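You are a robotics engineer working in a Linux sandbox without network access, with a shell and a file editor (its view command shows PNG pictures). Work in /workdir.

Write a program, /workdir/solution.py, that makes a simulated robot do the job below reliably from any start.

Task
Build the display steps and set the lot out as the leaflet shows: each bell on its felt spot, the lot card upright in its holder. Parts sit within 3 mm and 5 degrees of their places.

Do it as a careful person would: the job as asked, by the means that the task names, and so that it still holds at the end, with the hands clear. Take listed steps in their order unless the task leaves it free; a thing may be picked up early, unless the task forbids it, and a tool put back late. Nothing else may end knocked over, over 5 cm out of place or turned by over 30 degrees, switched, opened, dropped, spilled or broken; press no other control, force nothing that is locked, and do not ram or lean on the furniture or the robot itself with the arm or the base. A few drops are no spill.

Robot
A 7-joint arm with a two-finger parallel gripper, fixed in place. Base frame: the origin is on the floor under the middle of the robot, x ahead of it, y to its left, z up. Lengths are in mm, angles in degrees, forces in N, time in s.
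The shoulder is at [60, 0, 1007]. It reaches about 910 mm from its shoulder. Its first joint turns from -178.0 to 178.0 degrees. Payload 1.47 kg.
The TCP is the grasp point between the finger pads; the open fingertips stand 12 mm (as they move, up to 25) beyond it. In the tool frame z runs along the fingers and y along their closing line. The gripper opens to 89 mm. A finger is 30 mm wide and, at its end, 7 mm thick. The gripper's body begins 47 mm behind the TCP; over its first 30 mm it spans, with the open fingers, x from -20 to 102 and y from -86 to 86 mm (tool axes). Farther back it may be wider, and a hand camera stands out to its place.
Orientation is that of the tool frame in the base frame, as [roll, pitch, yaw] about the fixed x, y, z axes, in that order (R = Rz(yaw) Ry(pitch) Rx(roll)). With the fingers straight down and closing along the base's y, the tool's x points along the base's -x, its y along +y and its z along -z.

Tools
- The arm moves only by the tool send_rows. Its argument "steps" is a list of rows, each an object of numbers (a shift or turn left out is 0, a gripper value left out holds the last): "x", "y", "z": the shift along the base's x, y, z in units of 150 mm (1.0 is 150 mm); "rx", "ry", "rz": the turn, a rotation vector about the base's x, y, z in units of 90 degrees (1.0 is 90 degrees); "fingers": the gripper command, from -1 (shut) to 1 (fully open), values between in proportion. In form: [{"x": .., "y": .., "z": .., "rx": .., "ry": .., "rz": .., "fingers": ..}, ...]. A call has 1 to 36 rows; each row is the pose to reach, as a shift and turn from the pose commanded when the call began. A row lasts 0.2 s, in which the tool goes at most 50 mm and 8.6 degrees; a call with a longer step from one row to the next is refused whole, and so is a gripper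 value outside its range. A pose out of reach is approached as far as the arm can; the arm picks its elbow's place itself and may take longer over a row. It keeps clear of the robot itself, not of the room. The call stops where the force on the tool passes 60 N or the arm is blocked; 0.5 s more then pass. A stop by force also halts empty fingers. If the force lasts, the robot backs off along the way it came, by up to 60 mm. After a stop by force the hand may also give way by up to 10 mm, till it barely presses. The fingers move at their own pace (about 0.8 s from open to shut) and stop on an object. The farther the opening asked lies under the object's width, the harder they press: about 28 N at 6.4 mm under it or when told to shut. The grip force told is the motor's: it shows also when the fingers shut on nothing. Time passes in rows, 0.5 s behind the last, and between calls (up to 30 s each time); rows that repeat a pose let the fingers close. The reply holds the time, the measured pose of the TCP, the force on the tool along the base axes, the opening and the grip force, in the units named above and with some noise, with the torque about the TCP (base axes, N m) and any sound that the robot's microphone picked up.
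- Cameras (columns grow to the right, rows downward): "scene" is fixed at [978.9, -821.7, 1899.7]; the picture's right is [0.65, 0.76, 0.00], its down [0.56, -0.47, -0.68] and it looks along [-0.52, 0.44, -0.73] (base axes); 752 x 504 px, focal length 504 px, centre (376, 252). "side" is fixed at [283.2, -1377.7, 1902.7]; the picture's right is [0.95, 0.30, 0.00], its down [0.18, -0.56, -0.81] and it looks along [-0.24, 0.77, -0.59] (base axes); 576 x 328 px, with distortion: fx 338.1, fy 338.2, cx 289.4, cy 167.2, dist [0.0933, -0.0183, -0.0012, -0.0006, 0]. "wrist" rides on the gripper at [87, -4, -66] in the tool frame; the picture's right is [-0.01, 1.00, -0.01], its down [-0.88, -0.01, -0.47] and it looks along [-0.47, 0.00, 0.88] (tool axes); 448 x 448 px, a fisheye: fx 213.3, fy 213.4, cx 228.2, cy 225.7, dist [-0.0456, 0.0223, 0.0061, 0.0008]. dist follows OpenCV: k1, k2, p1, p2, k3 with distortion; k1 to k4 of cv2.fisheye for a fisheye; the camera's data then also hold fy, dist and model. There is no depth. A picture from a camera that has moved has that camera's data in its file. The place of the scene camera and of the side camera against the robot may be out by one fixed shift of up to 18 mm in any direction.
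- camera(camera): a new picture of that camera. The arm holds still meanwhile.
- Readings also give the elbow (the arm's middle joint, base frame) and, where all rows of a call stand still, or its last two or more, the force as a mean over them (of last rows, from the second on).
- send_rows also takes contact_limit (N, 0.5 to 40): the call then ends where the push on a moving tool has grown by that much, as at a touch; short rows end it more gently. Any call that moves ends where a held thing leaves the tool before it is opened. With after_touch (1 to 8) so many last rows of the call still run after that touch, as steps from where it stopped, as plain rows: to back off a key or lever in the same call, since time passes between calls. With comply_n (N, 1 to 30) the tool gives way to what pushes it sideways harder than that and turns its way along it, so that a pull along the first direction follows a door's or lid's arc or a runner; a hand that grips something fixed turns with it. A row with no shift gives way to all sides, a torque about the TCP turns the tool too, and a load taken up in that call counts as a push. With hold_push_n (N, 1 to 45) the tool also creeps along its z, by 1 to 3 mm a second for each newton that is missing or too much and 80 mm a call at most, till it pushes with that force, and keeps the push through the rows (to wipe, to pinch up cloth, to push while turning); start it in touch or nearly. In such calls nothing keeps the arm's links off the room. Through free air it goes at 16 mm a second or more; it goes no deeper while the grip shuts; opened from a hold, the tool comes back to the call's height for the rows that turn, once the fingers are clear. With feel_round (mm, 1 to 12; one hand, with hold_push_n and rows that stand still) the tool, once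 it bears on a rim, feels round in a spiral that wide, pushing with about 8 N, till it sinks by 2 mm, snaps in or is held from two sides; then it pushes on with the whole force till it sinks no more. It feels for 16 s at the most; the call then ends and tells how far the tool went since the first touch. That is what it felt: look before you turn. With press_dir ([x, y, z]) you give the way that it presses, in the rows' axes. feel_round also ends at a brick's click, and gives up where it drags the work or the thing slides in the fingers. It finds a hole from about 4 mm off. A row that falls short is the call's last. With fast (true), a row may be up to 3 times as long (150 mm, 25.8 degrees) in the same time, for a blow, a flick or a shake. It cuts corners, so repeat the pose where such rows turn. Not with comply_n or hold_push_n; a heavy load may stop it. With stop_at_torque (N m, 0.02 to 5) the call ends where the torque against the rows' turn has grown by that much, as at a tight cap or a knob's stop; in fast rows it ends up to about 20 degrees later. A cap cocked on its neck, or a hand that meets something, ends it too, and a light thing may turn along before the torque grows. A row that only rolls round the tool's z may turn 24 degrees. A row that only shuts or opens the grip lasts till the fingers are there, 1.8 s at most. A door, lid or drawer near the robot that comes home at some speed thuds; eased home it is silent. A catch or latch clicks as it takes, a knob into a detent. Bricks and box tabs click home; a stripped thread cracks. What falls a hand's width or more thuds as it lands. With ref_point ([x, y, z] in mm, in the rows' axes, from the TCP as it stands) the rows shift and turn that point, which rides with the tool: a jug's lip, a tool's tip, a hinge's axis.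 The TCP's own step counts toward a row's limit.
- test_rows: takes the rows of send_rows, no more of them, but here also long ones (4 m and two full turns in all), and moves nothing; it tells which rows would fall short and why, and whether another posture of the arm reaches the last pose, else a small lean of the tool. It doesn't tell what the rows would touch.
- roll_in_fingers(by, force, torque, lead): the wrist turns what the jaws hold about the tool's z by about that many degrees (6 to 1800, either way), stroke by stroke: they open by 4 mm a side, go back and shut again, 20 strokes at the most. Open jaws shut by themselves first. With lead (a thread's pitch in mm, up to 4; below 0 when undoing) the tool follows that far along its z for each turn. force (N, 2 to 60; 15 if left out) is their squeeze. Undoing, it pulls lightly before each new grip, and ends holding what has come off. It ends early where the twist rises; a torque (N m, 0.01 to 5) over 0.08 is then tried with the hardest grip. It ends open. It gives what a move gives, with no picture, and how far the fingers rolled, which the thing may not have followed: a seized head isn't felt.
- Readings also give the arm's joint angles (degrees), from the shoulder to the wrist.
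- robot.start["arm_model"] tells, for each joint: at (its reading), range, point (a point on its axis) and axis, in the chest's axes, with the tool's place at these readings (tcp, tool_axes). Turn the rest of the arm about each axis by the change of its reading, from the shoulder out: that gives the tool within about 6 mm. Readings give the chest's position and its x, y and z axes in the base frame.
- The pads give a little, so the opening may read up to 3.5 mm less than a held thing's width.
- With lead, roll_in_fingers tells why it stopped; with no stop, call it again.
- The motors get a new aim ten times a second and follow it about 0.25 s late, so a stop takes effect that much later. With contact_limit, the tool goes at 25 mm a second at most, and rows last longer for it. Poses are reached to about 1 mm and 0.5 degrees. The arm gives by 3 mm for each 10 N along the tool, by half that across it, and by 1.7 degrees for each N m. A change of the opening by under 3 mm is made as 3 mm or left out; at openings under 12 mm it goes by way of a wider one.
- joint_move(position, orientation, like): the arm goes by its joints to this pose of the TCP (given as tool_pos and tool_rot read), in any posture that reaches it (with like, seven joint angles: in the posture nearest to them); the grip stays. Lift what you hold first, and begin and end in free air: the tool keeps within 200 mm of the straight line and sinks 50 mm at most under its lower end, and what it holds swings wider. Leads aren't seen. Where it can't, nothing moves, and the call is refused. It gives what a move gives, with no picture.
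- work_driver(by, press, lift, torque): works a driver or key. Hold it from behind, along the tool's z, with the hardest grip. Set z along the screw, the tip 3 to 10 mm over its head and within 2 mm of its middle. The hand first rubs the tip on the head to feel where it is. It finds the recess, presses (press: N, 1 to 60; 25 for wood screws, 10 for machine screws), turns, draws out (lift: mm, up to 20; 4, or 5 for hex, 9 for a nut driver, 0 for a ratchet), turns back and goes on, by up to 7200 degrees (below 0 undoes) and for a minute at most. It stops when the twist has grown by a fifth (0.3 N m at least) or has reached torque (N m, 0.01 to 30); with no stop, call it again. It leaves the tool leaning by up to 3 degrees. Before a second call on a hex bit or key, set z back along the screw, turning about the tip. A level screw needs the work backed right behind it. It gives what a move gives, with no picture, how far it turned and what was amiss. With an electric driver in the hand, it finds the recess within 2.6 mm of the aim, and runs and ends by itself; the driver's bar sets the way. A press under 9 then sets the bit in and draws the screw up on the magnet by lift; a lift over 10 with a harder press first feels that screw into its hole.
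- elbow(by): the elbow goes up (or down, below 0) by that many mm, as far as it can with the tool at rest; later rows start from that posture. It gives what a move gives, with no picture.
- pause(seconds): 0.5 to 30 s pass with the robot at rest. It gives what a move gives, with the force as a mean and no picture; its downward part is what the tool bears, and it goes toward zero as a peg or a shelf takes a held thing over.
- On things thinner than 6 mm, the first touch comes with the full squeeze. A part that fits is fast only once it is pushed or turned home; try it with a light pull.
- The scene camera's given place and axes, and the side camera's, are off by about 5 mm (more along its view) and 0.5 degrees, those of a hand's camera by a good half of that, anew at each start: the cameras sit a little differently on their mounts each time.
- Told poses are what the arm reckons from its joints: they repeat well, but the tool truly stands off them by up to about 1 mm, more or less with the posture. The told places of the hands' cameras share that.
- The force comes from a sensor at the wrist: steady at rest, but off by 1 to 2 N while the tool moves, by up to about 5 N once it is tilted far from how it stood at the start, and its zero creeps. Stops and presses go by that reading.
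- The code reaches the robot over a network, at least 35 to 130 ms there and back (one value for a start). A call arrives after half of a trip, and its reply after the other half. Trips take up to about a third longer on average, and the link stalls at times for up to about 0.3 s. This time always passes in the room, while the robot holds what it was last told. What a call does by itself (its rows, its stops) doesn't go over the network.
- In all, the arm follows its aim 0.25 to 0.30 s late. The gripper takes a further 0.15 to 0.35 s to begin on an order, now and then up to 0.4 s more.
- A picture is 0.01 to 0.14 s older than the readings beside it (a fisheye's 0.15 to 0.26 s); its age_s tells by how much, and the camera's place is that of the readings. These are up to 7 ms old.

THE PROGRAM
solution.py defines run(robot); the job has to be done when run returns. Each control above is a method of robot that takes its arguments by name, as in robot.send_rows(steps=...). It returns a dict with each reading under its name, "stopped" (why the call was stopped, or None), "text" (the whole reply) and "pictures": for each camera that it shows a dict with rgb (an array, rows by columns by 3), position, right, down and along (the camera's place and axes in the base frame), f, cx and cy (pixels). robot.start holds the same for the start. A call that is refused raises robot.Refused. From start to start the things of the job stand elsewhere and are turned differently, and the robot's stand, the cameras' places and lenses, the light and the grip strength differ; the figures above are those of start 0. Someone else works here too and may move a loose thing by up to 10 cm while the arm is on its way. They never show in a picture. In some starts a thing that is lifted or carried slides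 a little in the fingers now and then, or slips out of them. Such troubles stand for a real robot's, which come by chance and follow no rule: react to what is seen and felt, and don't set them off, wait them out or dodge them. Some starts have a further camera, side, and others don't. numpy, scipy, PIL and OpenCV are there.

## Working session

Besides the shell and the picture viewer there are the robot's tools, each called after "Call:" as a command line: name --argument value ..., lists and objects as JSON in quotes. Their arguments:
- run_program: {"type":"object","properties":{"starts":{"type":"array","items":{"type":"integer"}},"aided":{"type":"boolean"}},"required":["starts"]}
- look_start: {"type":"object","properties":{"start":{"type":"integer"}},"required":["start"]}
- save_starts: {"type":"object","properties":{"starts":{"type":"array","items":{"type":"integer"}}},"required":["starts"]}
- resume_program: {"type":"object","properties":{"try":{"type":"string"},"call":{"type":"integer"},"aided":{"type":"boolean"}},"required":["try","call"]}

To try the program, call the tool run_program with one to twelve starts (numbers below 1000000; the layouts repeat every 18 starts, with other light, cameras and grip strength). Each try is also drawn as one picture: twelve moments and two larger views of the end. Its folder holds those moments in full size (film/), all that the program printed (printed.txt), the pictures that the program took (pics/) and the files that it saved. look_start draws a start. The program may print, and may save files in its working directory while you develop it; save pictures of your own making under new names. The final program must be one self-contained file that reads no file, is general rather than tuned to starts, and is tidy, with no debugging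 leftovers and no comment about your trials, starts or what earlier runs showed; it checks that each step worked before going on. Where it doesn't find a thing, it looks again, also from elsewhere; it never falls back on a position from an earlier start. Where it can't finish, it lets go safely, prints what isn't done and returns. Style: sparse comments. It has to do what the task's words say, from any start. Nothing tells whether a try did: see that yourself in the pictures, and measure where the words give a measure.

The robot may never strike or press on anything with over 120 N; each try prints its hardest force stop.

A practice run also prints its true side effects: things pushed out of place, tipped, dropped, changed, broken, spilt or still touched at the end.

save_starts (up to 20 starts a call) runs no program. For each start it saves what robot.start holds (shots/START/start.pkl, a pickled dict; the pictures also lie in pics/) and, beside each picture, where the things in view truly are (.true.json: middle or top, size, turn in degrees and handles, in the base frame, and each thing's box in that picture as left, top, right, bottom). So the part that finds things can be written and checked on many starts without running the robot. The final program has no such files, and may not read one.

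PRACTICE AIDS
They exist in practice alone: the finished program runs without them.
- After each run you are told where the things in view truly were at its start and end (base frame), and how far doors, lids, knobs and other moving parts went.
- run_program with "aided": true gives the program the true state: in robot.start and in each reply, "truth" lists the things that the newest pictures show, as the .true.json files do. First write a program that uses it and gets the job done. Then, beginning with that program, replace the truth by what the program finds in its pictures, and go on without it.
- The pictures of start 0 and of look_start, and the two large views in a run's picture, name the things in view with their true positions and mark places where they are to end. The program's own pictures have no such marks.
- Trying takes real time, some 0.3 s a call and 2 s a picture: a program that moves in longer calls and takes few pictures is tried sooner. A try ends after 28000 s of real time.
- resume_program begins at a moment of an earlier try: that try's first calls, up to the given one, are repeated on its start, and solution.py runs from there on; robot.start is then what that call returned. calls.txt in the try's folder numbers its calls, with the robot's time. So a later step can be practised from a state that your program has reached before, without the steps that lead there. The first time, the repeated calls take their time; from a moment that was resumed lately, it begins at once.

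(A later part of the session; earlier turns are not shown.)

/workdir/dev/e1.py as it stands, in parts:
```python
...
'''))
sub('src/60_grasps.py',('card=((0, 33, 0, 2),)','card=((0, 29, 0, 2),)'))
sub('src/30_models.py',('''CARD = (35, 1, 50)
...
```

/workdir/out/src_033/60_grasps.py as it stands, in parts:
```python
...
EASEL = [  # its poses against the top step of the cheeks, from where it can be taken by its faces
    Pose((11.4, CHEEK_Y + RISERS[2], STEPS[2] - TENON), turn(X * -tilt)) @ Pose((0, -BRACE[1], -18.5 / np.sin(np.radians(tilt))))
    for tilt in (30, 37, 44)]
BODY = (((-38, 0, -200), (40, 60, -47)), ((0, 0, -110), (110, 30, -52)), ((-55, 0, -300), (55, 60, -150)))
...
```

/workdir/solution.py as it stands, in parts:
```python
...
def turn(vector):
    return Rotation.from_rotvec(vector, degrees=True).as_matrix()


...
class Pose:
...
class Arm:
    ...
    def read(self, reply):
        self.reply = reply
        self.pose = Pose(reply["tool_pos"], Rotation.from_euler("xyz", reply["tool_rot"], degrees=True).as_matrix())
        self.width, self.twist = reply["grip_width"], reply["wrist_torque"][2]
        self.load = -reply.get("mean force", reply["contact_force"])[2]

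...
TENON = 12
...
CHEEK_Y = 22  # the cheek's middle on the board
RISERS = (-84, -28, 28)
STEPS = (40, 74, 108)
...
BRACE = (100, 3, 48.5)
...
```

```bash
cd /workdir && python3 - <<'E'
p='src/60_grasps.py'
s=open(p).read()
a="""    Pose((11.4, CHEEK_Y + RISERS[2], STEPS[2] - TENON), turn(X * -tilt)) @ Pose((0, -BRACE[1], -18.5 / np.sin(np.radians(tilt))))
    for tilt in (30, 37, 44)]"""
b="""    Pose((11.4, CHEEK_Y + RISERS[2], STEPS[2] - TENON), turn(X * -tilt))
    @ Pose((0, -BRACE[1], -18.5 / np.sin(np.radians(tilt)))) for tilt in (30, 37, 44)]"""
assert a in s
open(p,'w').write(s.replace(a,b))
E
./build.sh final && python3 dev/lint.py; wc -l solution.py; grep -n -i "truth\|open(\|imwrite\|pickle\|log.txt\|start [0-9]" solution.py; cat src/40_vision.py src/50_search.py src/55_colours.py | grep -n "#" 
```

```text
unused local seen_from focal
1663 lines
1663 solution.py
1:# ---------------------------------------------------------------- pictures
3:CONTRAST = 0.04  # at which an edge counts half
94:FLAT = (30, 30, 0, 0, 0, 20)  # freedom of a fit: mm along and degrees about the base's x, y, z
160:# ---------------------------------------------------------------- finding things
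314:# ---------------------------------------------------------------- telling the bells apart
316:TINTS = dict(  # log(red / green) and log(blue / green) against white paper
```

Call:
run_program --starts '[96,97,98,99,100,101,102,103,104,105]'

```text
start 96: the program ran to its end; ended at 1042 s after 728 calls; force stops 0; side effects: none; picture: runs/034_start96/film.png
truly, at the start (base frame, mm): display board middle [373.0, 304.0, 745.0], turned 11.0 degrees; stepped cheek middle [672.0, 220.0, 794.0], turned -121.0 degrees; stepped cheek middle [695.0, 259.0, 794.0], turned -121.0 degrees; slotted brace middle [179.0, 654.0, 761.0], turned 147.0 degrees; display tread middle [70.0, 497.0, 750.0], turned 142.0 degrees; display tread middle [108.0, 555.0, 750.0], turned 147.0 degrees; display tread middle [141.0, 608.0, 750.0], turned 147.0 degrees; brass knob bell middle [517.0, 126.0, 759.0], turned -140.0 degrees; nickel knob bell middle [660.0, 39.0, 759.0], turned 3.0 degrees; copper knob bell middle [681.0, 95.0, 759.0], turned -119.0 degrees; blue enamel bell middle [560.0, 104.0, 768.0], turned 63.0 degrees; red enamel bell middle [587.0, 171.0, 768.0], turned -92.0 degrees; green enamel bell middle [729.0, 148.0, 768.0], turned -94.0 degrees; tall nickel bell middle [614.0, 68.0, 778.0], turned 68.0 degrees; tall copper bell middle [637.0, 186.0, 778.0], turned -153.0 degrees; tall brass bell middle [558.0, 236.0, 778.0], turned -128.0 degrees
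truly, at the end (base frame, mm): display board middle [373.0, 304.0, 745.0], turned 11.0 degrees; stepped cheek middle [292.0, 309.0, 792.0], turned 11.0 degrees; stepped cheek middle [446.0, 338.0, 792.0], turned 11.0 degrees; slotted brace middle [356.0, 390.0, 814.0], turned 11.0 degrees; display tread middle [379.0, 272.0, 778.0], turned 10.0 degrees; display tread middle [369.0, 323.0, 810.0], turned 11.0 degrees; display tread middle [360.0, 375.0, 842.0], turned 11.0 degrees; brass knob bell middle [330.0, 263.0, 803.0], turned 126.0 degrees; nickel knob bell middle [379.0, 273.0, 803.0], turned -76.0 degrees; copper knob bell middle [427.0, 281.0, 803.0], turned 147.0 degrees; blue enamel bell middle [322.0, 314.0, 844.0], turned -16.0 degrees; red enamel bell middle [369.0, 323.0, 844.0], turned 176.0 degrees; green enamel bell middle [417.0, 333.0, 844.0], turned 175.0 degrees; tall nickel bell middle [312.0, 367.0, 885.0], turned 124.0 degrees; tall copper bell middle [360.0, 375.0, 885.0], turned -127.0 degrees; tall brass bell middle [408.0, 384.0, 885.0], turned -118.0 degrees
Setting the cheek: the part slipped out of the fingers.
Setting the card: the card is not where it was.
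The steps are built and the lot is set out.

start 97: the program ran to its end; ended at 966 s after 724 calls; force stops 0; side effects: none; picture: runs/034_start97/film.png
truly, at the start (base frame, mm): display board middle [477.0, 209.0, 761.0], turned 29.0 degrees; stepped cheek middle [749.0, -4.0, 809.0], turned -140.0 degrees; stepped cheek middle [783.0, 24.0, 809.0], turned -140.0 degrees; slotted brace middle [385.0, 548.0, 777.0], turned 136.0 degrees; display tread middle [263.0, 388.0, 766.0], turned 141.0 degrees; display tread middle [298.0, 448.0, 766.0], turned 138.0 degrees; display tread middle [344.0, 498.0, 766.0], turned 138.0 degrees; brass knob bell middle [567.0, -14.0, 775.0], turned -68.0 degrees; nickel knob bell middle [613.0, -82.0, 775.0], turned 4.0 degrees; copper knob bell middle [652.0, -32.0, 775.0], turned -67.0 degrees; blue enamel bell middle [690.0, -179.0, 783.0], turned -72.0 degrees; red enamel bell middle [639.0, -121.0, 783.0], turned -18.0 degrees; green enamel bell middle [728.0, -155.0, 783.0], turned 61.0 degrees; tall nickel bell middle [630.0, 32.0, 793.0], turned -10.0 degrees; tall copper bell middle [749.0, -104.0, 793.0], turned -139.0 degrees; tall brass bell middle [699.0, -100.0, 793.0], turned -127.0 degrees
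truly, at the end (base frame, mm): display board middle [477.0, 208.0, 761.0], turned 30.0 degrees; stepped cheek middle [399.0, 187.0, 807.0], turned 30.0 degrees; stepped cheek middle [534.0, 264.0, 807.0], turned 30.0 degrees; slotted brace middle [433.0, 283.0, 829.0], turned 30.0 degrees; display tread middle [492.0, 180.0, 794.0], turned 30.0 degrees; display tread middle [467.0, 225.0, 825.0], turned 30.0 degrees; display tread middle [442.0, 271.0, 856.0], turned 30.0 degrees; brass knob bell middle [450.0, 158.0, 818.0], turned -128.0 degrees; nickel knob bell middle [492.0, 182.0, 818.0], turned -42.0 degrees; copper knob bell middle [534.0, 205.0, 818.0], turned -127.0 degrees; blue enamel bell middle [426.0, 203.0, 858.0], turned -148.0 degrees; red enamel bell middle [467.0, 226.0, 858.0], turned -48.0 degrees; green enamel bell middle [509.0, 250.0, 858.0], turned 16.0 degrees; tall nickel bell middle [400.0, 246.0, 899.0], turned 19.0 degrees; tall copper bell middle [442.0, 271.0, 899.0], turned -95.0 degrees; tall brass bell middle [483.0, 294.0, 899.0], turned -83.0 degrees
The steps are built and the lot is set out.

start 98: the program ran to its end; ended at 1089 s after 723 calls; force stops 0; side effects: none; picture: runs/034_start98/film.png
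truly, at the start (base frame, mm): display board middle [516.0, 159.0, 751.0], turned 36.0 degrees; stepped cheek middle [774.0, -37.0, 803.0], turned -127.0 degrees; stepped cheek middle [803.0, 1.0, 803.0], turned 53.0 degrees; slotted brace middle [447.0, 517.0, 768.0], turned 133.0 degrees; display tread middle [296.0, 381.0, 756.0], turned 133.0 degrees; display tread middle [349.0, 432.0, 756.0], turned 136.0 degrees; display tread middle [415.0, 471.0, 756.0], turned 138.0 degrees; brass knob bell middle [654.0, -79.0, 766.0], turned -17.0 degrees; nickel knob bell middle [694.0, -175.0, 766.0], turned -154.0 degrees; copper knob bell middle [754.0, -169.0, 766.0], turned -77.0 degrees; blue enamel bell middle [621.0, -116.0, 775.0], turned -19.0 degrees; red enamel bell middle [802.0, -178.0, 775.0], turned -11.0 degrees; green enamel bell middle [657.0, -144.0, 775.0], turned -53.0 degrees; tall nickel bell middle [669.0, -12.0, 786.0], turned -137.0 degrees; tall copper bell middle [752.0, -225.0, 786.0], turned 55.0 degrees; tall brass bell middle [753.0, -89.0, 786.0], turned -65.0 degrees
truly, at the end (base frame, mm): display board middle [516.0, 159.0, 751.0], turned 36.0 degrees; stepped cheek middle [435.0, 128.0, 801.0], turned 36.0 degrees; stepped cheek middle [570.0, 226.0, 801.0], turned 36.0 degrees; slotted brace middle [460.0, 235.0, 824.0], turned 36.0 degrees; display tread middle [535.0, 132.0, 786.0], turned 36.0 degrees; display tread middle [504.0, 177.0, 820.0], turned 36.0 degrees; display tread middle [471.0, 223.0, 854.0], turned 36.0 degrees; brass knob bell middle [493.0, 102.0, 813.0], turned -56.0 degrees; nickel knob bell middle [535.0, 132.0, 813.0], turned 167.0 degrees; copper knob bell middle [577.0, 163.0, 813.0], turned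 -116.0 degrees; blue enamel bell middle [461.0, 147.0, 856.0], turned -42.0 degrees; red enamel bell middle [503.0, 177.0, 856.0], turned 133.0 degrees; green enamel bell middle [545.0, 208.0, 856.0], turned -93.0 degrees; tall nickel bell middle [429.0, 192.0, 900.0], turned -116.0 degrees; tall copper bell middle [471.0, 223.0, 900.0], turned 105.0 degrees; tall brass bell middle [513.0, 252.0, 900.0], turned -29.0 degrees
Setting the tread: the part slipped out of the fingers.
Setting the tread: the part slipped out of the fingers.
Setting the blue enamel: the part slipped out of the fingers.
The steps are built and the lot is set out.

start 99: the program ran to its end; ended at 886 s after 686 calls; force stops 0; side effects: none; picture: runs/034_start99/film.png
truly, at the start (base frame, mm): display board middle [528.0, 132.0, 748.0], turned 46.0 degrees; stepped cheek middle [784.0, -62.0, 796.0], turned -145.0 degrees; stepped cheek middle [821.0, -37.0, 796.0], turned -145.0 degrees; slotted brace middle [374.0, 516.0, 764.0], turned 148.0 degrees; display tread middle [263.0, 355.0, 753.0], turned 148.0 degrees; display tread middle [306.0, 416.0, 753.0], turned 148.0 degrees; display tread middle [351.0, 473.0, 753.0], turned 143.0 degrees; brass knob bell middle [777.0, -188.0, 762.0], turned -63.0 degrees; nickel knob bell middle [663.0, -73.0, 762.0], turned -8.0 degrees; copper knob bell middle [615.0, -60.0, 762.0], turned -147.0 degrees; blue enamel bell middle [690.0, -32.0, 770.0], turned -109.0 degrees; red enamel bell middle [674.0, -176.0, 770.0], turned 70.0 degrees; green enamel bell middle [641.0, -112.0, 770.0], turned 134.0 degrees; tall nickel bell middle [728.0, -146.0, 780.0], turned 87.0 degrees; tall copper bell middle [732.0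, -76.0, 780.0], turned -139.0 degrees; tall brass bell middle [714.0, -227.0, 780.0], turned -9.0 degrees
truly, at the end (base frame, mm): display board middle [528.0, 131.0, 748.0], turned 46.0 degrees; stepped cheek middle [460.0, 89.0, 794.0], turned 46.0 degrees; stepped cheek middle [568.0, 201.0, 794.0], turned 46.0 degrees; slotted brace middle [465.0, 191.0, 816.0], turned 46.0 degrees; display tread middle [552.0, 109.0, 780.0], turned 47.0 degrees; display tread middle [514.0, 145.0, 812.0], turned 47.0 degrees; display tread middle [477.0, 181.0, 843.0], turned 47.0 degrees; brass knob bell middle [518.0, 74.0, 805.0], turned 13.0 degrees; nickel knob bell middle [551.0, 110.0, 805.0], turned -51.0 degrees; copper knob bell middle [584.0, 145.0, 805.0], turned 170.0 degrees; blue enamel bell middle [480.0, 111.0, 845.0], turned -138.0 degrees; red enamel bell middle [514.0, 146.0, 845.0], turned 41.0 degrees; green enamel bell middle [547.0, 180.0, 845.0], turned 45.0 degrees; tall nickel bell middle [442.0, 146.0, 887.0], turned 118.0 degrees; tall copper bell middle [476.0, 180.0, 887.0], turned -123.0 degrees; tall brass bell middle [509.0, 215.0, 887.0], turned 38.0 degrees
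The steps are built and the lot is set out.

start 100: the program ran to its end; ended at 912 s after 639 calls; force stops 0; side effects: none; picture: runs/034_start100/film.png
truly, at the start (base frame, mm): display board middle [547.0, 83.0, 758.0], turned -170.0 degrees; stepped cheek middle [793.0, -125.0, 809.0], turned -153.0 degrees; stepped cheek middle [835.0, -103.0, 809.0], turned -153.0 degrees; slotted brace middle [513.0, 472.0, 775.0], turned 109.0 degrees; display tread middle [323.0, 411.0, 763.0], turned 109.0 degrees; display tread middle [387.0, 427.0, 763.0], turned 109.0 degrees; display tread middle [457.0, 453.0, 763.0], turned 110.0 degrees; brass knob bell middle [665.0, -218.0, 773.0], turned 124.0 degrees; nickel knob bell middle [715.0, -193.0, 773.0], turned -113.0 degrees; copper knob bell middle [639.0, -148.0, 773.0], turned 107.0 degrees; blue enamel bell middle [776.0, -222.0, 782.0], turned -94.0 degrees; red enamel bell middle [695.0, -121.0, 782.0], turned -134.0 degrees; green enamel bell middle [617.0, -88.0, 782.0], turned -90.0 degrees; tall nickel bell middle [709.0, -54.0, 792.0], turned 94.0 degrees; tall copper bell middle [759.0, -140.0, 792.0], turned -141.0 degrees; tall brass bell middle [699.0, -261.0, 792.0], turned -124.0 degrees
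truly, at the end (base frame, mm): display board middle [547.0, 83.0, 758.0], turned -169.0 degrees; stepped cheek middle [632.0, 77.0, 807.0], turned -170.0 degrees; stepped cheek middle [470.0, 46.0, 807.0], turned -170.0 degrees; slotted brace middle [564.0, -8.0, 830.0], turned 11.0 degrees; display tread middle [542.0, 116.0, 793.0], turned 11.0 degrees; display tread middle [551.0, 62.0, 826.0], turned 10.0 degrees; display tread middle [561.0, 8.0, 859.0], turned 10.0 degrees; brass knob bell middle [592.0, 124.0, 819.0], turned -118.0 degrees; nickel knob bell middle [542.0, 115.0, 819.0], turned 2.0 degrees; copper knob bell middle [492.0, 106.0, 819.0], turned -137.0 degrees; blue enamel bell middle [601.0, 71.0, 861.0], turned -158.0 degrees; red enamel bell middle [551.0, 61.0, 861.0], turned -21.0 degrees; green enamel bell middle [503.0, 52.0, 861.0], turned 69.0 degrees; tall nickel bell middle [611.0, 17.0, 905.0], turned 101.0 degrees; tall copper bell middle [561.0, 8.0, 905.0], turned -130.0 degrees; tall brass bell middle [511.0, -2.0, 905.0], turned -113.0 degrees
The steps are built and the lot is set out.

start 101: the program ran to its end; ended at 850 s after 628 calls; force stops 0; side effects: none; picture: runs/034_start101/film.png
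truly, at the start (base frame, mm): display board middle [435.0, 352.0, 755.0], turned -23.0 degrees; stepped cheek middle [736.0, 273.0, 808.0], turned -123.0 degrees; stepped cheek middle [761.0, 313.0, 808.0], turned -123.0 degrees; slotted brace middle [241.0, 675.0, 773.0], turned 154.0 degrees; display tread middle [147.0, 495.0, 761.0], turned 157.0 degrees; display tread middle [179.0, 561.0, 761.0], turned 154.0 degrees; display tread middle [212.0, 627.0, 761.0], turned 154.0 degrees; brass knob bell middle [616.0, 154.0, 770.0], turned 133.0 degrees; nickel knob bell middle [687.0, 135.0, 770.0], turned 128.0 degrees; copper knob bell middle [620.0, 215.0, 770.0], turned -143.0 degrees; blue enamel bell middle [773.0, 194.0, 780.0], turned -139.0 degrees; red enamel bell middle [734.0, 83.0, 780.0], turned 61.0 degrees; green enamel bell middle [566.0, 184.0, 780.0], turned -154.0 degrees; tall nickel bell middle [632.0, 266.0, 790.0], turned 81.0 degrees; tall copper bell middle [701.0, 250.0, 790.0], turned 103.0 degrees; tall brass bell middle [713.0, 183.0, 790.0], turned 17.0 degrees
truly, at the end (base frame, mm): display board middle [435.0, 352.0, 755.0], turned -23.0 degrees; stepped cheek middle [366.0, 405.0, 806.0], turned -23.0 degrees; stepped cheek middle [521.0, 340.0, 806.0], turned -23.0 degrees; slotted brace middle [472.0, 438.0, 829.0], turned -23.0 degrees; display tread middle [421.0, 321.0, 791.0], turned -23.0 degrees; display tread middle [444.0, 373.0, 825.0], turned -23.0 degrees; display tread middle [465.0, 425.0, 858.0], turned -22.0 degrees; brass knob bell middle [375.0, 341.0, 817.0], turned 6.0 degrees; nickel knob bell middle [422.0, 322.0, 817.0], turned 1.0 degrees; copper knob bell middle [470.0, 302.0, 817.0], turned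 90.0 degrees; blue enamel bell middle [396.0, 393.0, 860.0], turned -102.0 degrees; red enamel bell middle [443.0, 373.0, 860.0], turned -52.0 degrees; green enamel bell middle [492.0, 353.0, 860.0], turned 79.0 degrees; tall nickel bell middle [417.0, 444.0, 905.0], turned 104.0 degrees; tall copper bell middle [465.0, 425.0, 905.0], turned 96.0 degrees; tall brass bell middle [513.0, 405.0, 905.0], turned 9.0 degrees
The steps are built and the lot is set out.

start 102: the program ran to its end; ended at 866 s after 651 calls; force stops 0; side effects: none; picture: runs/034_start102/film.png
truly, at the start (base frame, mm): display board middle [435.0, 165.0, 761.0], turned -125.0 degrees; stepped cheek middle [687.0, -1.0, 812.0], turned -132.0 degrees; stepped cheek middle [718.0, 34.0, 812.0], turned -132.0 degrees; slotted brace middle [382.0, 506.0, 778.0], turned 108.0 degrees; display tread middle [195.0, 449.0, 767.0], turned -69.0 degrees; display tread middle [262.0, 471.0, 767.0], turned 108.0 degrees; display tread middle [338.0, 490.0, 767.0], turned 107.0 degrees; brass knob bell middle [667.0, -55.0, 776.0], turned 113.0 degrees; nickel knob bell middle [526.0, -71.0, 776.0], turned -158.0 degrees; copper knob bell middle [666.0, -169.0, 776.0], turned -22.0 degrees; blue enamel bell middle [558.0, -104.0, 785.0], turned -69.0 degrees; red enamel bell middle [579.0, -29.0, 785.0], turned 63.0 degrees; green enamel bell middle [725.0, -92.0, 785.0], turned -42.0 degrees; tall nickel bell middle [620.0, -150.0, 795.0], turned 166.0 degrees; tall copper bell middle [656.0, -104.0, 795.0], turned 112.0 degrees; tall brass bell middle [569.0, 27.0, 795.0], turned 145.0 degrees
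truly, at the end (base frame, mm): display board middle [436.0, 164.0, 761.0], turned -125.0 degrees; stepped cheek middle [499.0, 218.0, 810.0], turned -125.0 degrees; stepped cheek middle [407.0, 85.0, 810.0], turned -125.0 degrees; slotted brace middle [510.0, 112.0, 832.0], turned 55.0 degrees; display tread middle [410.0, 182.0, 795.0], turned -125.0 degrees; display tread middle [454.0, 152.0, 828.0], turned 55.0 degrees; display tread middle [497.0, 121.0, 861.0], turned 56.0 degrees; brass knob bell middle [438.0, 224.0, 821.0], turned -96.0 degrees; nickel knob bell middle [409.0, 183.0, 821.0], turned 3.0 degrees; copper knob bell middle [381.0, 142.0, 821.0], turned 138.0 degrees; blue enamel bell middle [482.0, 194.0, 863.0], turned 92.0 degrees; red enamel bell middle [454.0, 151.0, 863.0], turned -152.0 degrees; green enamel bell middle [425.0, 111.0, 863.0], turned 118.0 degrees; tall nickel bell middle [526.0, 162.0, 905.0], turned -169.0 degrees; tall copper bell middle [497.0, 121.0, 905.0], turned 152.0 degrees; tall brass bell middle [468.0, 80.0, 905.0], turned 170.0 degrees
Setting the brass knob: the brass knob is not where it was.
The steps are built and the lot is set out.

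start 103: the program ran to its end; ended at 851 s after 625 calls; force stops 0; side effects: none; picture: runs/034_start103/film.png
truly, at the start (base frame, mm): display board middle [532.0, 232.0, 758.0], turned -147.0 degrees; stepped cheek middle [783.0, 71.0, 809.0], turned -123.0 degrees; stepped cheek middle [809.0, 111.0, 809.0], turned -123.0 degrees; slotted brace middle [427.0, 616.0, 775.0], turned 127.0 degrees; display tread middle [265.0, 498.0, 763.0], turned 127.0 degrees; display tread middle [333.0, 533.0, 763.0], turned 127.0 degrees; display tread middle [384.0, 594.0, 763.0], turned 129.0 degrees; brass knob bell middle [637.0, -26.0, 773.0], turned -43.0 degrees; nickel knob bell middle [669.0, -58.0, 773.0], turned 22.0 degrees; copper knob bell middle [689.0, 27.0, 773.0], turned 38.0 degrees; blue enamel bell middle [728.0, -87.0, 782.0], turned -152.0 degrees; red enamel bell middle [784.0, -131.0, 782.0], turned 166.0 degrees; green enamel bell middle [773.0, -24.0, 782.0], turned -21.0 degrees; tall nickel bell middle [823.0, -27.0, 792.0], turned 163.0 degrees; tall copper bell middle [743.0, 43.0, 792.0], turned 86.0 degrees; tall brass bell middle [678.0, 82.0, 792.0], turned 10.0 degrees
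truly, at the end (base frame, mm): display board middle [531.0, 231.0, 758.0], turned -147.0 degrees; stepped cheek middle [612.0, 257.0, 807.0], turned -147.0 degrees; stepped cheek middle [473.0, 169.0, 807.0], turned -147.0 degrees; slotted brace middle [582.0, 154.0, 830.0], turned 33.0 degrees; display tread middle [513.0, 259.0, 793.0], turned 33.0 degrees; display tread middle [544.0, 213.0, 826.0], turned 32.0 degrees; display tread middle [572.0, 166.0, 860.0], turned 33.0 degrees; brass knob bell middle [557.0, 287.0, 819.0], turned 125.0 degrees; nickel knob bell middle [514.0, 258.0, 819.0], turned 143.0 degrees; copper knob bell middle [471.0, 232.0, 819.0], turned 161.0 degrees; blue enamel bell middle [586.0, 241.0, 861.0], turned -28.0 degrees; red enamel bell middle [542.0, 213.0, 861.0], turned 123.0 degrees; green enamel bell middle [500.0, 186.0, 861.0], turned 102.0 degrees; tall nickel bell middle [614.0, 194.0, 905.0], turned -179.0 degrees; tall copper bell middle [572.0, 167.0, 905.0], turned 104.0 degrees; tall brass bell middle [529.0, 140.0, 905.0], turned 27.0 degrees
The steps are built and the lot is set out.

start 104: the program ran to its end; ended at 909 s after 673 calls; force stops 0; side effects: none; picture: runs/034_start104/film.png
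truly, at the start (base frame, mm): display board middle [483.0, 297.0, 743.0], turned 140.0 degrees; stepped cheek middle [735.0, 132.0, 794.0], turned -121.0 degrees; stepped cheek middle [759.0, 172.0, 794.0], turned -121.0 degrees; slotted brace middle [275.0, 589.0, 760.0], turned 147.0 degrees; display tread middle [172.0, 417.0, 748.0], turned -28.0 degrees; display tread middle [202.0, 485.0, 748.0], turned 147.0 degrees; display tread middle [241.0, 546.0, 748.0], turned 147.0 degrees; brass knob bell middle [732.0, 10.0, 757.0], turned -125.0 degrees; nickel knob bell middle [718.0, -50.0, 757.0], turned -104.0 degrees; copper knob bell middle [562.0, 49.0, 757.0], turned 46.0 degrees; blue enamel bell middle [682.0, -8.0, 767.0], turned 124.0 degrees; red enamel bell middle [645.0, 84.0, 767.0], turned -22.0 degrees; green enamel bell middle [621.0, 16.0, 767.0], turned 164.0 degrees; tall nickel bell middle [775.0, 36.0, 777.0], turned 52.0 degrees; tall copper bell middle [612.0, 126.0, 777.0], turned 128.0 degrees; tall brass bell middle [695.0, 62.0, 777.0], turned 130.0 degrees
truly, at the end (base frame, mm): display board middle [483.0, 297.0, 743.0], turned 140.0 degrees; stepped cheek middle [532.0, 229.0, 792.0], turned 140.0 degrees; stepped cheek middle [406.0, 332.0, 792.0], turned 140.0 degrees; slotted brace middle [425.0, 226.0, 815.0], turned -39.0 degrees; display tread middle [503.0, 322.0, 777.0], turned 141.0 degrees; display tread middle [469.0, 280.0, 811.0], turned -39.0 degrees; display tread middle [435.0, 238.0, 844.0], turned -39.0 degrees; brass knob bell middle [543.0, 290.0, 803.0], turned -75.0 degrees; nickel knob bell middle [504.0, 322.0, 803.0], turned -51.0 degrees; copper knob bell middle [465.0, 355.0, 803.0], turned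 97.0 degrees; blue enamel bell middle [508.0, 248.0, 846.0], turned 174.0 degrees; red enamel bell middle [469.0, 280.0, 846.0], turned 14.0 degrees; green enamel bell middle [430.0, 312.0, 846.0], turned -145.0 degrees; tall nickel bell middle [474.0, 205.0, 889.0], turned 73.0 degrees; tall copper bell middle [434.0, 238.0, 889.0], turned 104.0 degrees; tall brass bell middle [395.0, 271.0, 889.0], turned 121.0 degrees
Setting the brass knob: the brass knob is not where it was.
The steps are built and the lot is set out.

start 105: the program ran to its end; ended at 927 s after 674 calls; force stops 0; side effects: none; picture: runs/034_start105/film.png
truly, at the start (base frame, mm): display board middle [531.0, 158.0, 758.0], turned 77.0 degrees; stepped cheek middle [738.0, -46.0, 808.0], turned -128.0 degrees; stepped cheek middle [766.0, -10.0, 808.0], turned -128.0 degrees; slotted brace middle [398.0, 498.0, 774.0], turned 140.0 degrees; display tread middle [270.0, 352.0, 763.0], turned 140.0 degrees; display tread middle [315.0, 406.0, 763.0], turned -41.0 degrees; display tread middle [360.0, 460.0, 763.0], turned 140.0 degrees; brass knob bell middle [714.0, -127.0, 772.0], turned -75.0 degrees; nickel knob bell middle [554.0, -102.0, 772.0], turned -164.0 degrees; copper knob bell middle [728.0, -198.0, 772.0], turned 109.0 degrees; blue enamel bell middle [616.0, -99.0, 781.0], turned 136.0 degrees; red enamel bell middle [780.0, -149.0, 781.0], turned 85.0 degrees; green enamel bell middle [680.0, -181.0, 781.0], turned -39.0 degrees; tall nickel bell middle [635.0, -150.0, 791.0], turned 130.0 degrees; tall copper bell middle [629.0, -38.0, 791.0], turned 142.0 degrees; tall brass bell middle [687.0, -65.0, 791.0], turned 103.0 degrees
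truly, at the end (base frame, mm): display board middle [531.0, 158.0, 758.0], turned 77.0 degrees; stepped cheek middle [493.0, 86.0, 806.0], turned 77.0 degrees; stepped cheek middle [530.0, 241.0, 806.0], turned 77.0 degrees; slotted brace middle [445.0, 180.0, 828.0], turned 77.0 degrees; display tread middle [564.0, 151.0, 791.0], turned 77.0 degrees; display tread middle [511.0, 163.0, 824.0], turned -104.0 degrees; display tread middle [460.0, 177.0, 856.0], turned 77.0 degrees; brass knob bell middle [552.0, 103.0, 817.0], turned -74.0 degrees; nickel knob bell middle [563.0, 151.0, 817.0], turned -162.0 degrees; copper knob bell middle [575.0, 200.0, 817.0], turned 110.0 degrees; blue enamel bell middle [499.0, 116.0, 858.0], turned 137.0 degrees; red enamel bell middle [511.0, 164.0, 858.0], turned -106.0 degrees; green enamel bell middle [522.0, 211.0, 858.0], turned -37.0 degrees; tall nickel bell middle [447.0, 128.0, 900.0], turned 161.0 degrees; tall copper bell middle [459.0, 176.0, 900.0], turned -171.0 degrees; tall brass bell middle [471.0, 224.0, 900.0], turned 149.0 degrees
Setting the red enamel: the red enamel is not where it was.
The steps are built and the lot is set out.
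```

```bash
cd /workdir && cat dev/ends.py; cat dev/fin.py | head -50; ls runs/034_start96 runs/034_start96/film; ls runs/034_start96/pics | tail -8; python3 dev/ends.py 034 96 97 98 99 100 && cp out/a.png out/e1.png; python3 dev/ends.py 034 101 102 103 104 105 && cp out/a.png out/e2.png
```

```text
"""ends.py RUN [starts]: leaflet view and the last three wrist views of each try."""
import sys,glob,json,cv2,numpy as np
run=int(sys.argv[1]); want=[int(a) for a in sys.argv[2:]]
rows=[]
for d in sorted(glob.glob(f'/workdir/runs/{run:03d}_start*'),key=lambda d:int(d.split('start')[1])):
    s=int(d.split('start')[1])
    if want and s not in want: continue
    P=sorted(glob.glob(d+'/pics/*_wrist.png'),key=lambda p:int(p.split('/')[-1].split('_')[0]))
    def crop(p,h,dy=0):
        im=cv2.imread(p); c=json.load(open(p[:-4]+'.json')); x,y=int(c['cx']),int(c['cy'])+dy
        return cv2.resize(im[y-h:y+h,x-h:x+h],(380,380),interpolation=cv2.INTER_CUBIC)
    r=np.hstack([crop(P[10],55,-110)]+[crop(p,150) for p in P[-3:]])
    cv2.putText(r,str(s),(5,25),0,0.9,(0,0,255),2); rows.append(r)
cv2.imwrite('/workdir/out/a.png',np.vstack(rows))
from d import *
import json, glob as _g
def final_views(run,st):
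    """Views of a try without logs, with the camera's mount calibrated anew."""
    P=sorted(_g.glob(rdir(run,st)+'/pics/*_wrist.png'),key=lambda p:int(p.split('/')[-1].split('_')[0])); m=Pose(); V=[]
    for p in P:
        pic=json.load(open(p[:-4]+'.json')); pic['rgb']=cv2.imread(p)[...,::-1].copy(); V.append(View(pic,None,OPEN,m))
    s0=load_start(st); rel=(toolpose(s0).inv@View(s0['pictures']['wrist'],None,OPEN,m).told).inv
    for v in V: v.tool=v.told@rel
    b,s=find_board(V[1:4]); s=calibrate(b,s,V[1:10],(8,6,4,3,2,2,2))
    return V,b,s
runs/034_start96:
calls.txt
film
film.png
pics
printed.txt
solution.py

runs/034_start96/film:
00_0s.png
01_31s.png
02_95s.png
03_121s.png
04_179s.png
05_270s.png
06_340s.png
07_470s.png
08_579s.png
09_716s.png
10_980s.png
11_1042s.png
757_wrist.json
757_wrist.png
763_wrist.json
763_wrist.png
768_wrist.json
768_wrist.png
775_wrist.json
775_wrist.png
```

View /workdir/out/e1.png

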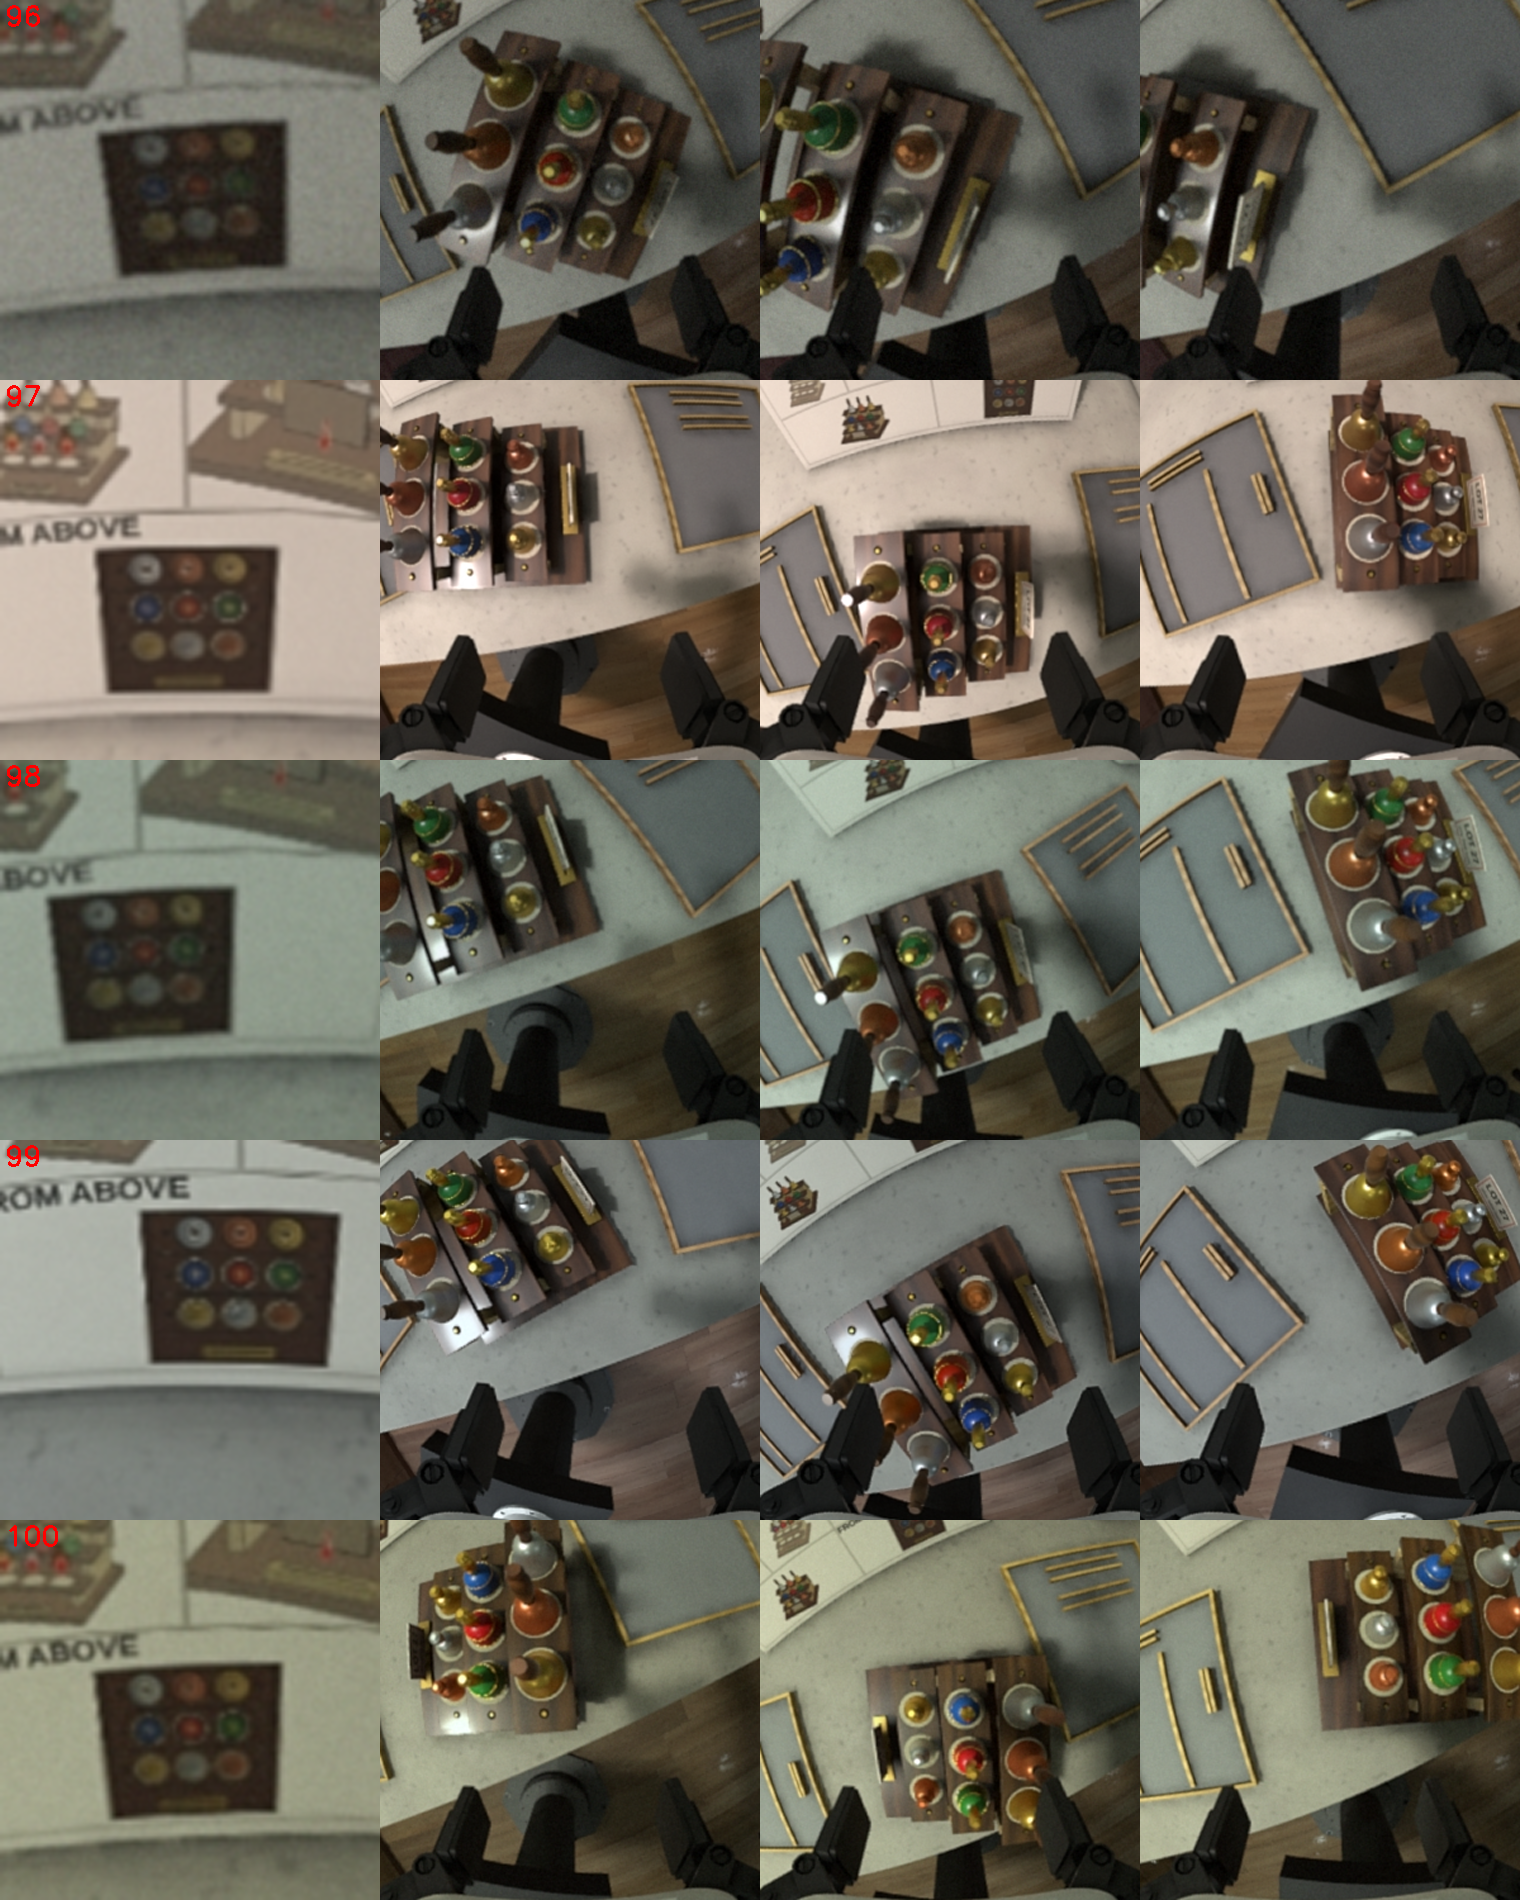

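View /workdir/out/e2.png

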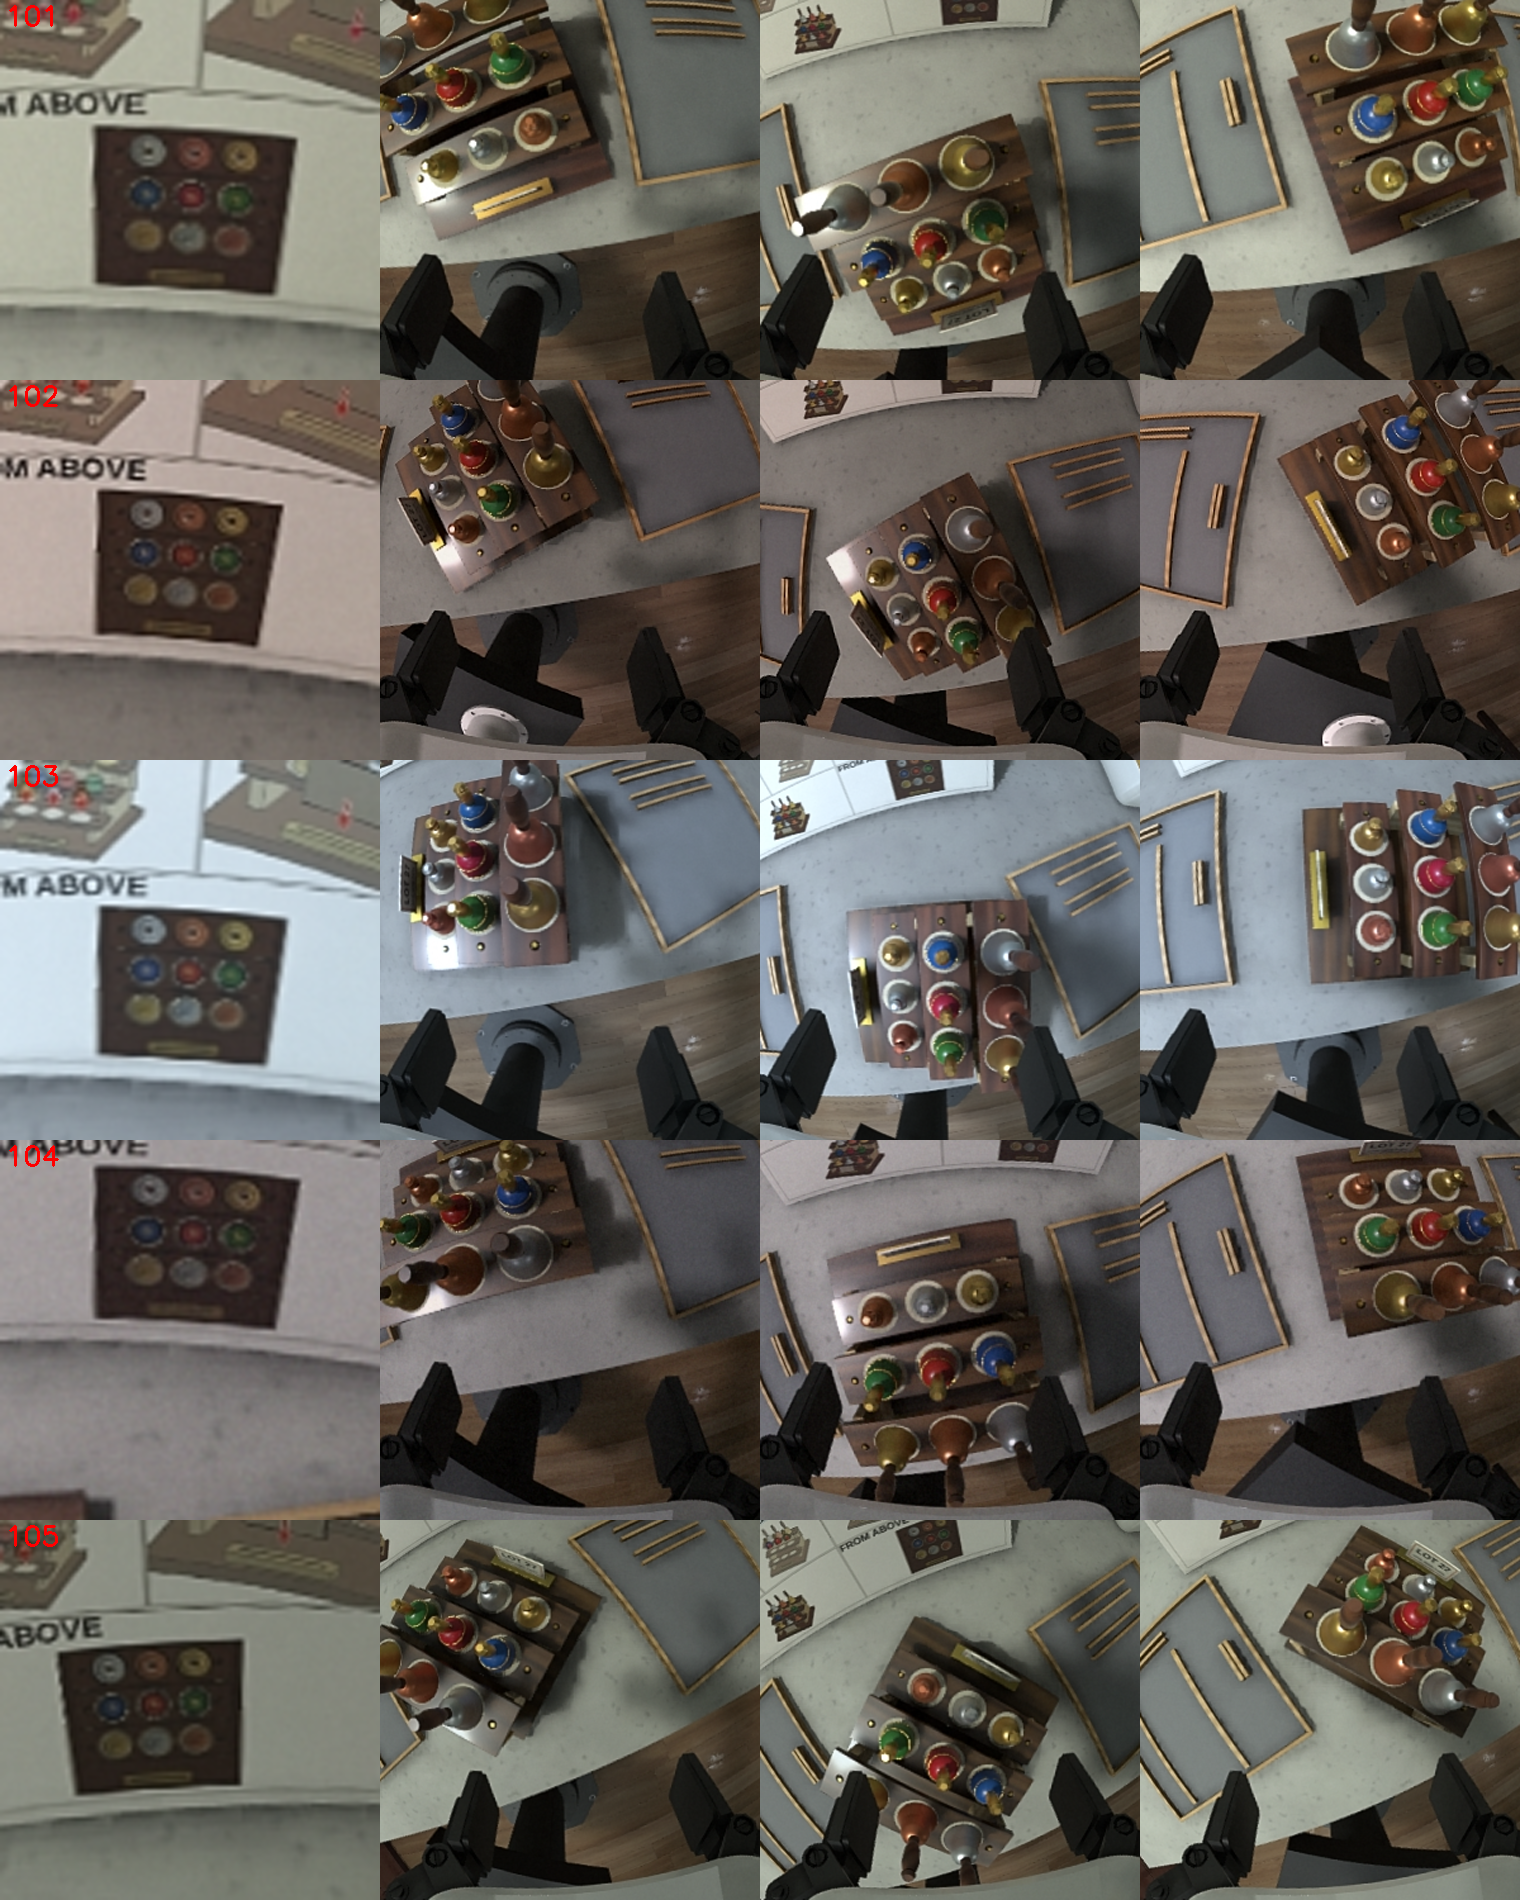

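```bash
cd /workdir && cmp solution.py runs/034_start96/solution.py && echo same; cat dev/d.py; grep -l "final_views" dev/*.py; head -5 runs/034_start96/calls.txt; for s in 96 97 98 99 100 101 102 103 104 105; do echo "== $s"; grep -i -n "thud\|left the tool\|blocked\|heard\|sound" runs/034_start$s/calls.txt | cut -c1-220; done
```

```text
same
import glob as _g, time
from common import *
_src=''.join(open(f).read() for f in sorted(_g.glob('/workdir/src/[1-8]*.py')))
open('/tmp/core.py','w').write(_src)
exec(compile(_src,'/tmp/core.py','exec'))
IDS=[0,1,2,3,4,5,6,7,8,10,11,13]
def toolpose(r): return Pose(r['tool_pos'],Rotation.from_euler('xyz',r['tool_rot'],degrees=True).as_matrix())
def data(i,run=7):
    d=pickle.load(open(f'/workdir/runs/{run:03d}_start{i}/data.pkl','rb')); m=Pose(); V={}
    for v in d['views']: V.setdefault(v['tag'],[]).append(View(v['pic'],toolpose(v['reply']),v['reply']['grip_width'],m))
    return d['truth'],V,m
def tpose(t,dz=0): return Pose([*t['centre'][:2],(t['foot_top_z'][0]+t['centre'][2]-t['size'][2]/2)/2+dz],turn(Z*t['yaw']))
def tscale(T): return sum(max(t['size'][:2]) for t in T if t['name'] in('display board','slotted brace'))/424
def overlay(view,things,k=2,others=None,crop=None):
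    im=cv2.resize((255*(view.rgb/255)**.75).astype(np.uint8),None,fx=k,fy=k,interpolation=cv2.INTER_CUBIC)
    for t in things:
        p,tg=visible_edges(view,t,things if others is None else others)
        o,s,_=measure_edges(view,p,tg,3)
        for q,g in zip(view.project(p),s*np.exp(-(o/1.2)**2)):
            cv2.circle(im,tuple(np.round(((q+.5)*k-.5)*8).astype(int)),6,(0,255,255) if g>.4 else (255,0,255),-1,cv2.LINE_AA,3)
    if crop:
        c=view.project(things[0].pose(things[0].shape.boxes.reshape(-1,3).mean(0)))*k; w,h=crop
        x=int(np.clip(c[0]-w/2,0,im.shape[1]-w));y=int(np.clip(c[1]-h/2,0,im.shape[0]-h)); im=im[y:y+h,x:x+w]
    return im
def calib(i):
    T,V,m=data(i); f=f'/workdir/out/cal{i}.pkl'
    b,s,mp,mR=pickle.load(open(f,'rb')); m.p,m.R=mp,mR
    return T,V,Thing('board',board_shape(s),Pose(*b)),s
def rdir(run,start): return f'/workdir/runs/{run:03d}_start{start}'
def rv(run,start,n):
    d=pickle.load(open(rdir(run,start)+f'/v{n:03d}.pkl','rb')); s=d['scale']
    v=View(d['pic'],Pose(*d['tool']),d['width'],Pose(*d['mount'])); v.s=s; v.truth=d['truth']; v.white=d['white']; v.call=d['call']; v.n=n
    v.things=[Thing(nm,leaflet_shape() if nm=='leaflet' else shape_of(nm.split()[-1],s),Pose(p,R)) for nm,p,R,_ in d['things']]
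    if v.things: v.board=v.things[0]; v.board.riders=[t for t,x in zip(v.things,d['things']) if x[3]]
    v.part=None
    if d['held']: v.part=v.things[d['held'][0]]; v.held=Pose(*d['held'][1:]); v.part.pose=v.tool@v.held
    return v
def show(v,things=None,k=2,box=None):
    im=overlay(v,[t for t in v.things if t not in v.board.riders] if things is None else things,k,v.things)
    if box: im=im[int(box[1]*k):int(box[3]*k),int(box[0]*k):int(box[2]*k)].copy()
    cv2.putText(im,'v%d'%v.n,(4,16),0,.6,(255,255,0),2); return im
HALF=dict(cheek=59.5,brace=24.6,tread=4.3,knob=22,enamel=31.5,tall=42,board=-3,card=26)
def nviews(run,start): return len(_g.glob(rdir(run,start)+'/v*.pkl'))
def true_of(v,t):
    c=t.pose(Z*HALF[t.kind]*v.s)
    m=[x for x in v.truth or [] if all(w in x['name'] for w in t.name.split())]
    return (min(m,key=lambda x:np.linalg.norm(x['centre']-c)),c) if m else (None,c)
def scene_of(v,run,st):
    d=pickle.load(open(rdir(run,st)+f'/v{v.n:03d}.pkl','rb')); sc=Scene.__new__(Scene); sc.kin=Kinematics(load_start(0))
    sc.board,sc.things,sc.scale,sc.white,sc.plan,sc.trays,sc.last_seen=v.board,list(v.things),v.s,v.white,d['plan'],d['trays'],{'x':0}
    return sc
dev/fin.py
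dev/t43.py
dev/t44.py
dev/t45.py
1 0.8 s send_rows
2 4.4 s joint_move
3 5.5 s pause
4 5.6 s camera
5 7.8 s joint_move
== 96
== 97
== 98
== 99
== 100
== 101
== 102
== 103
== 104
== 105
```

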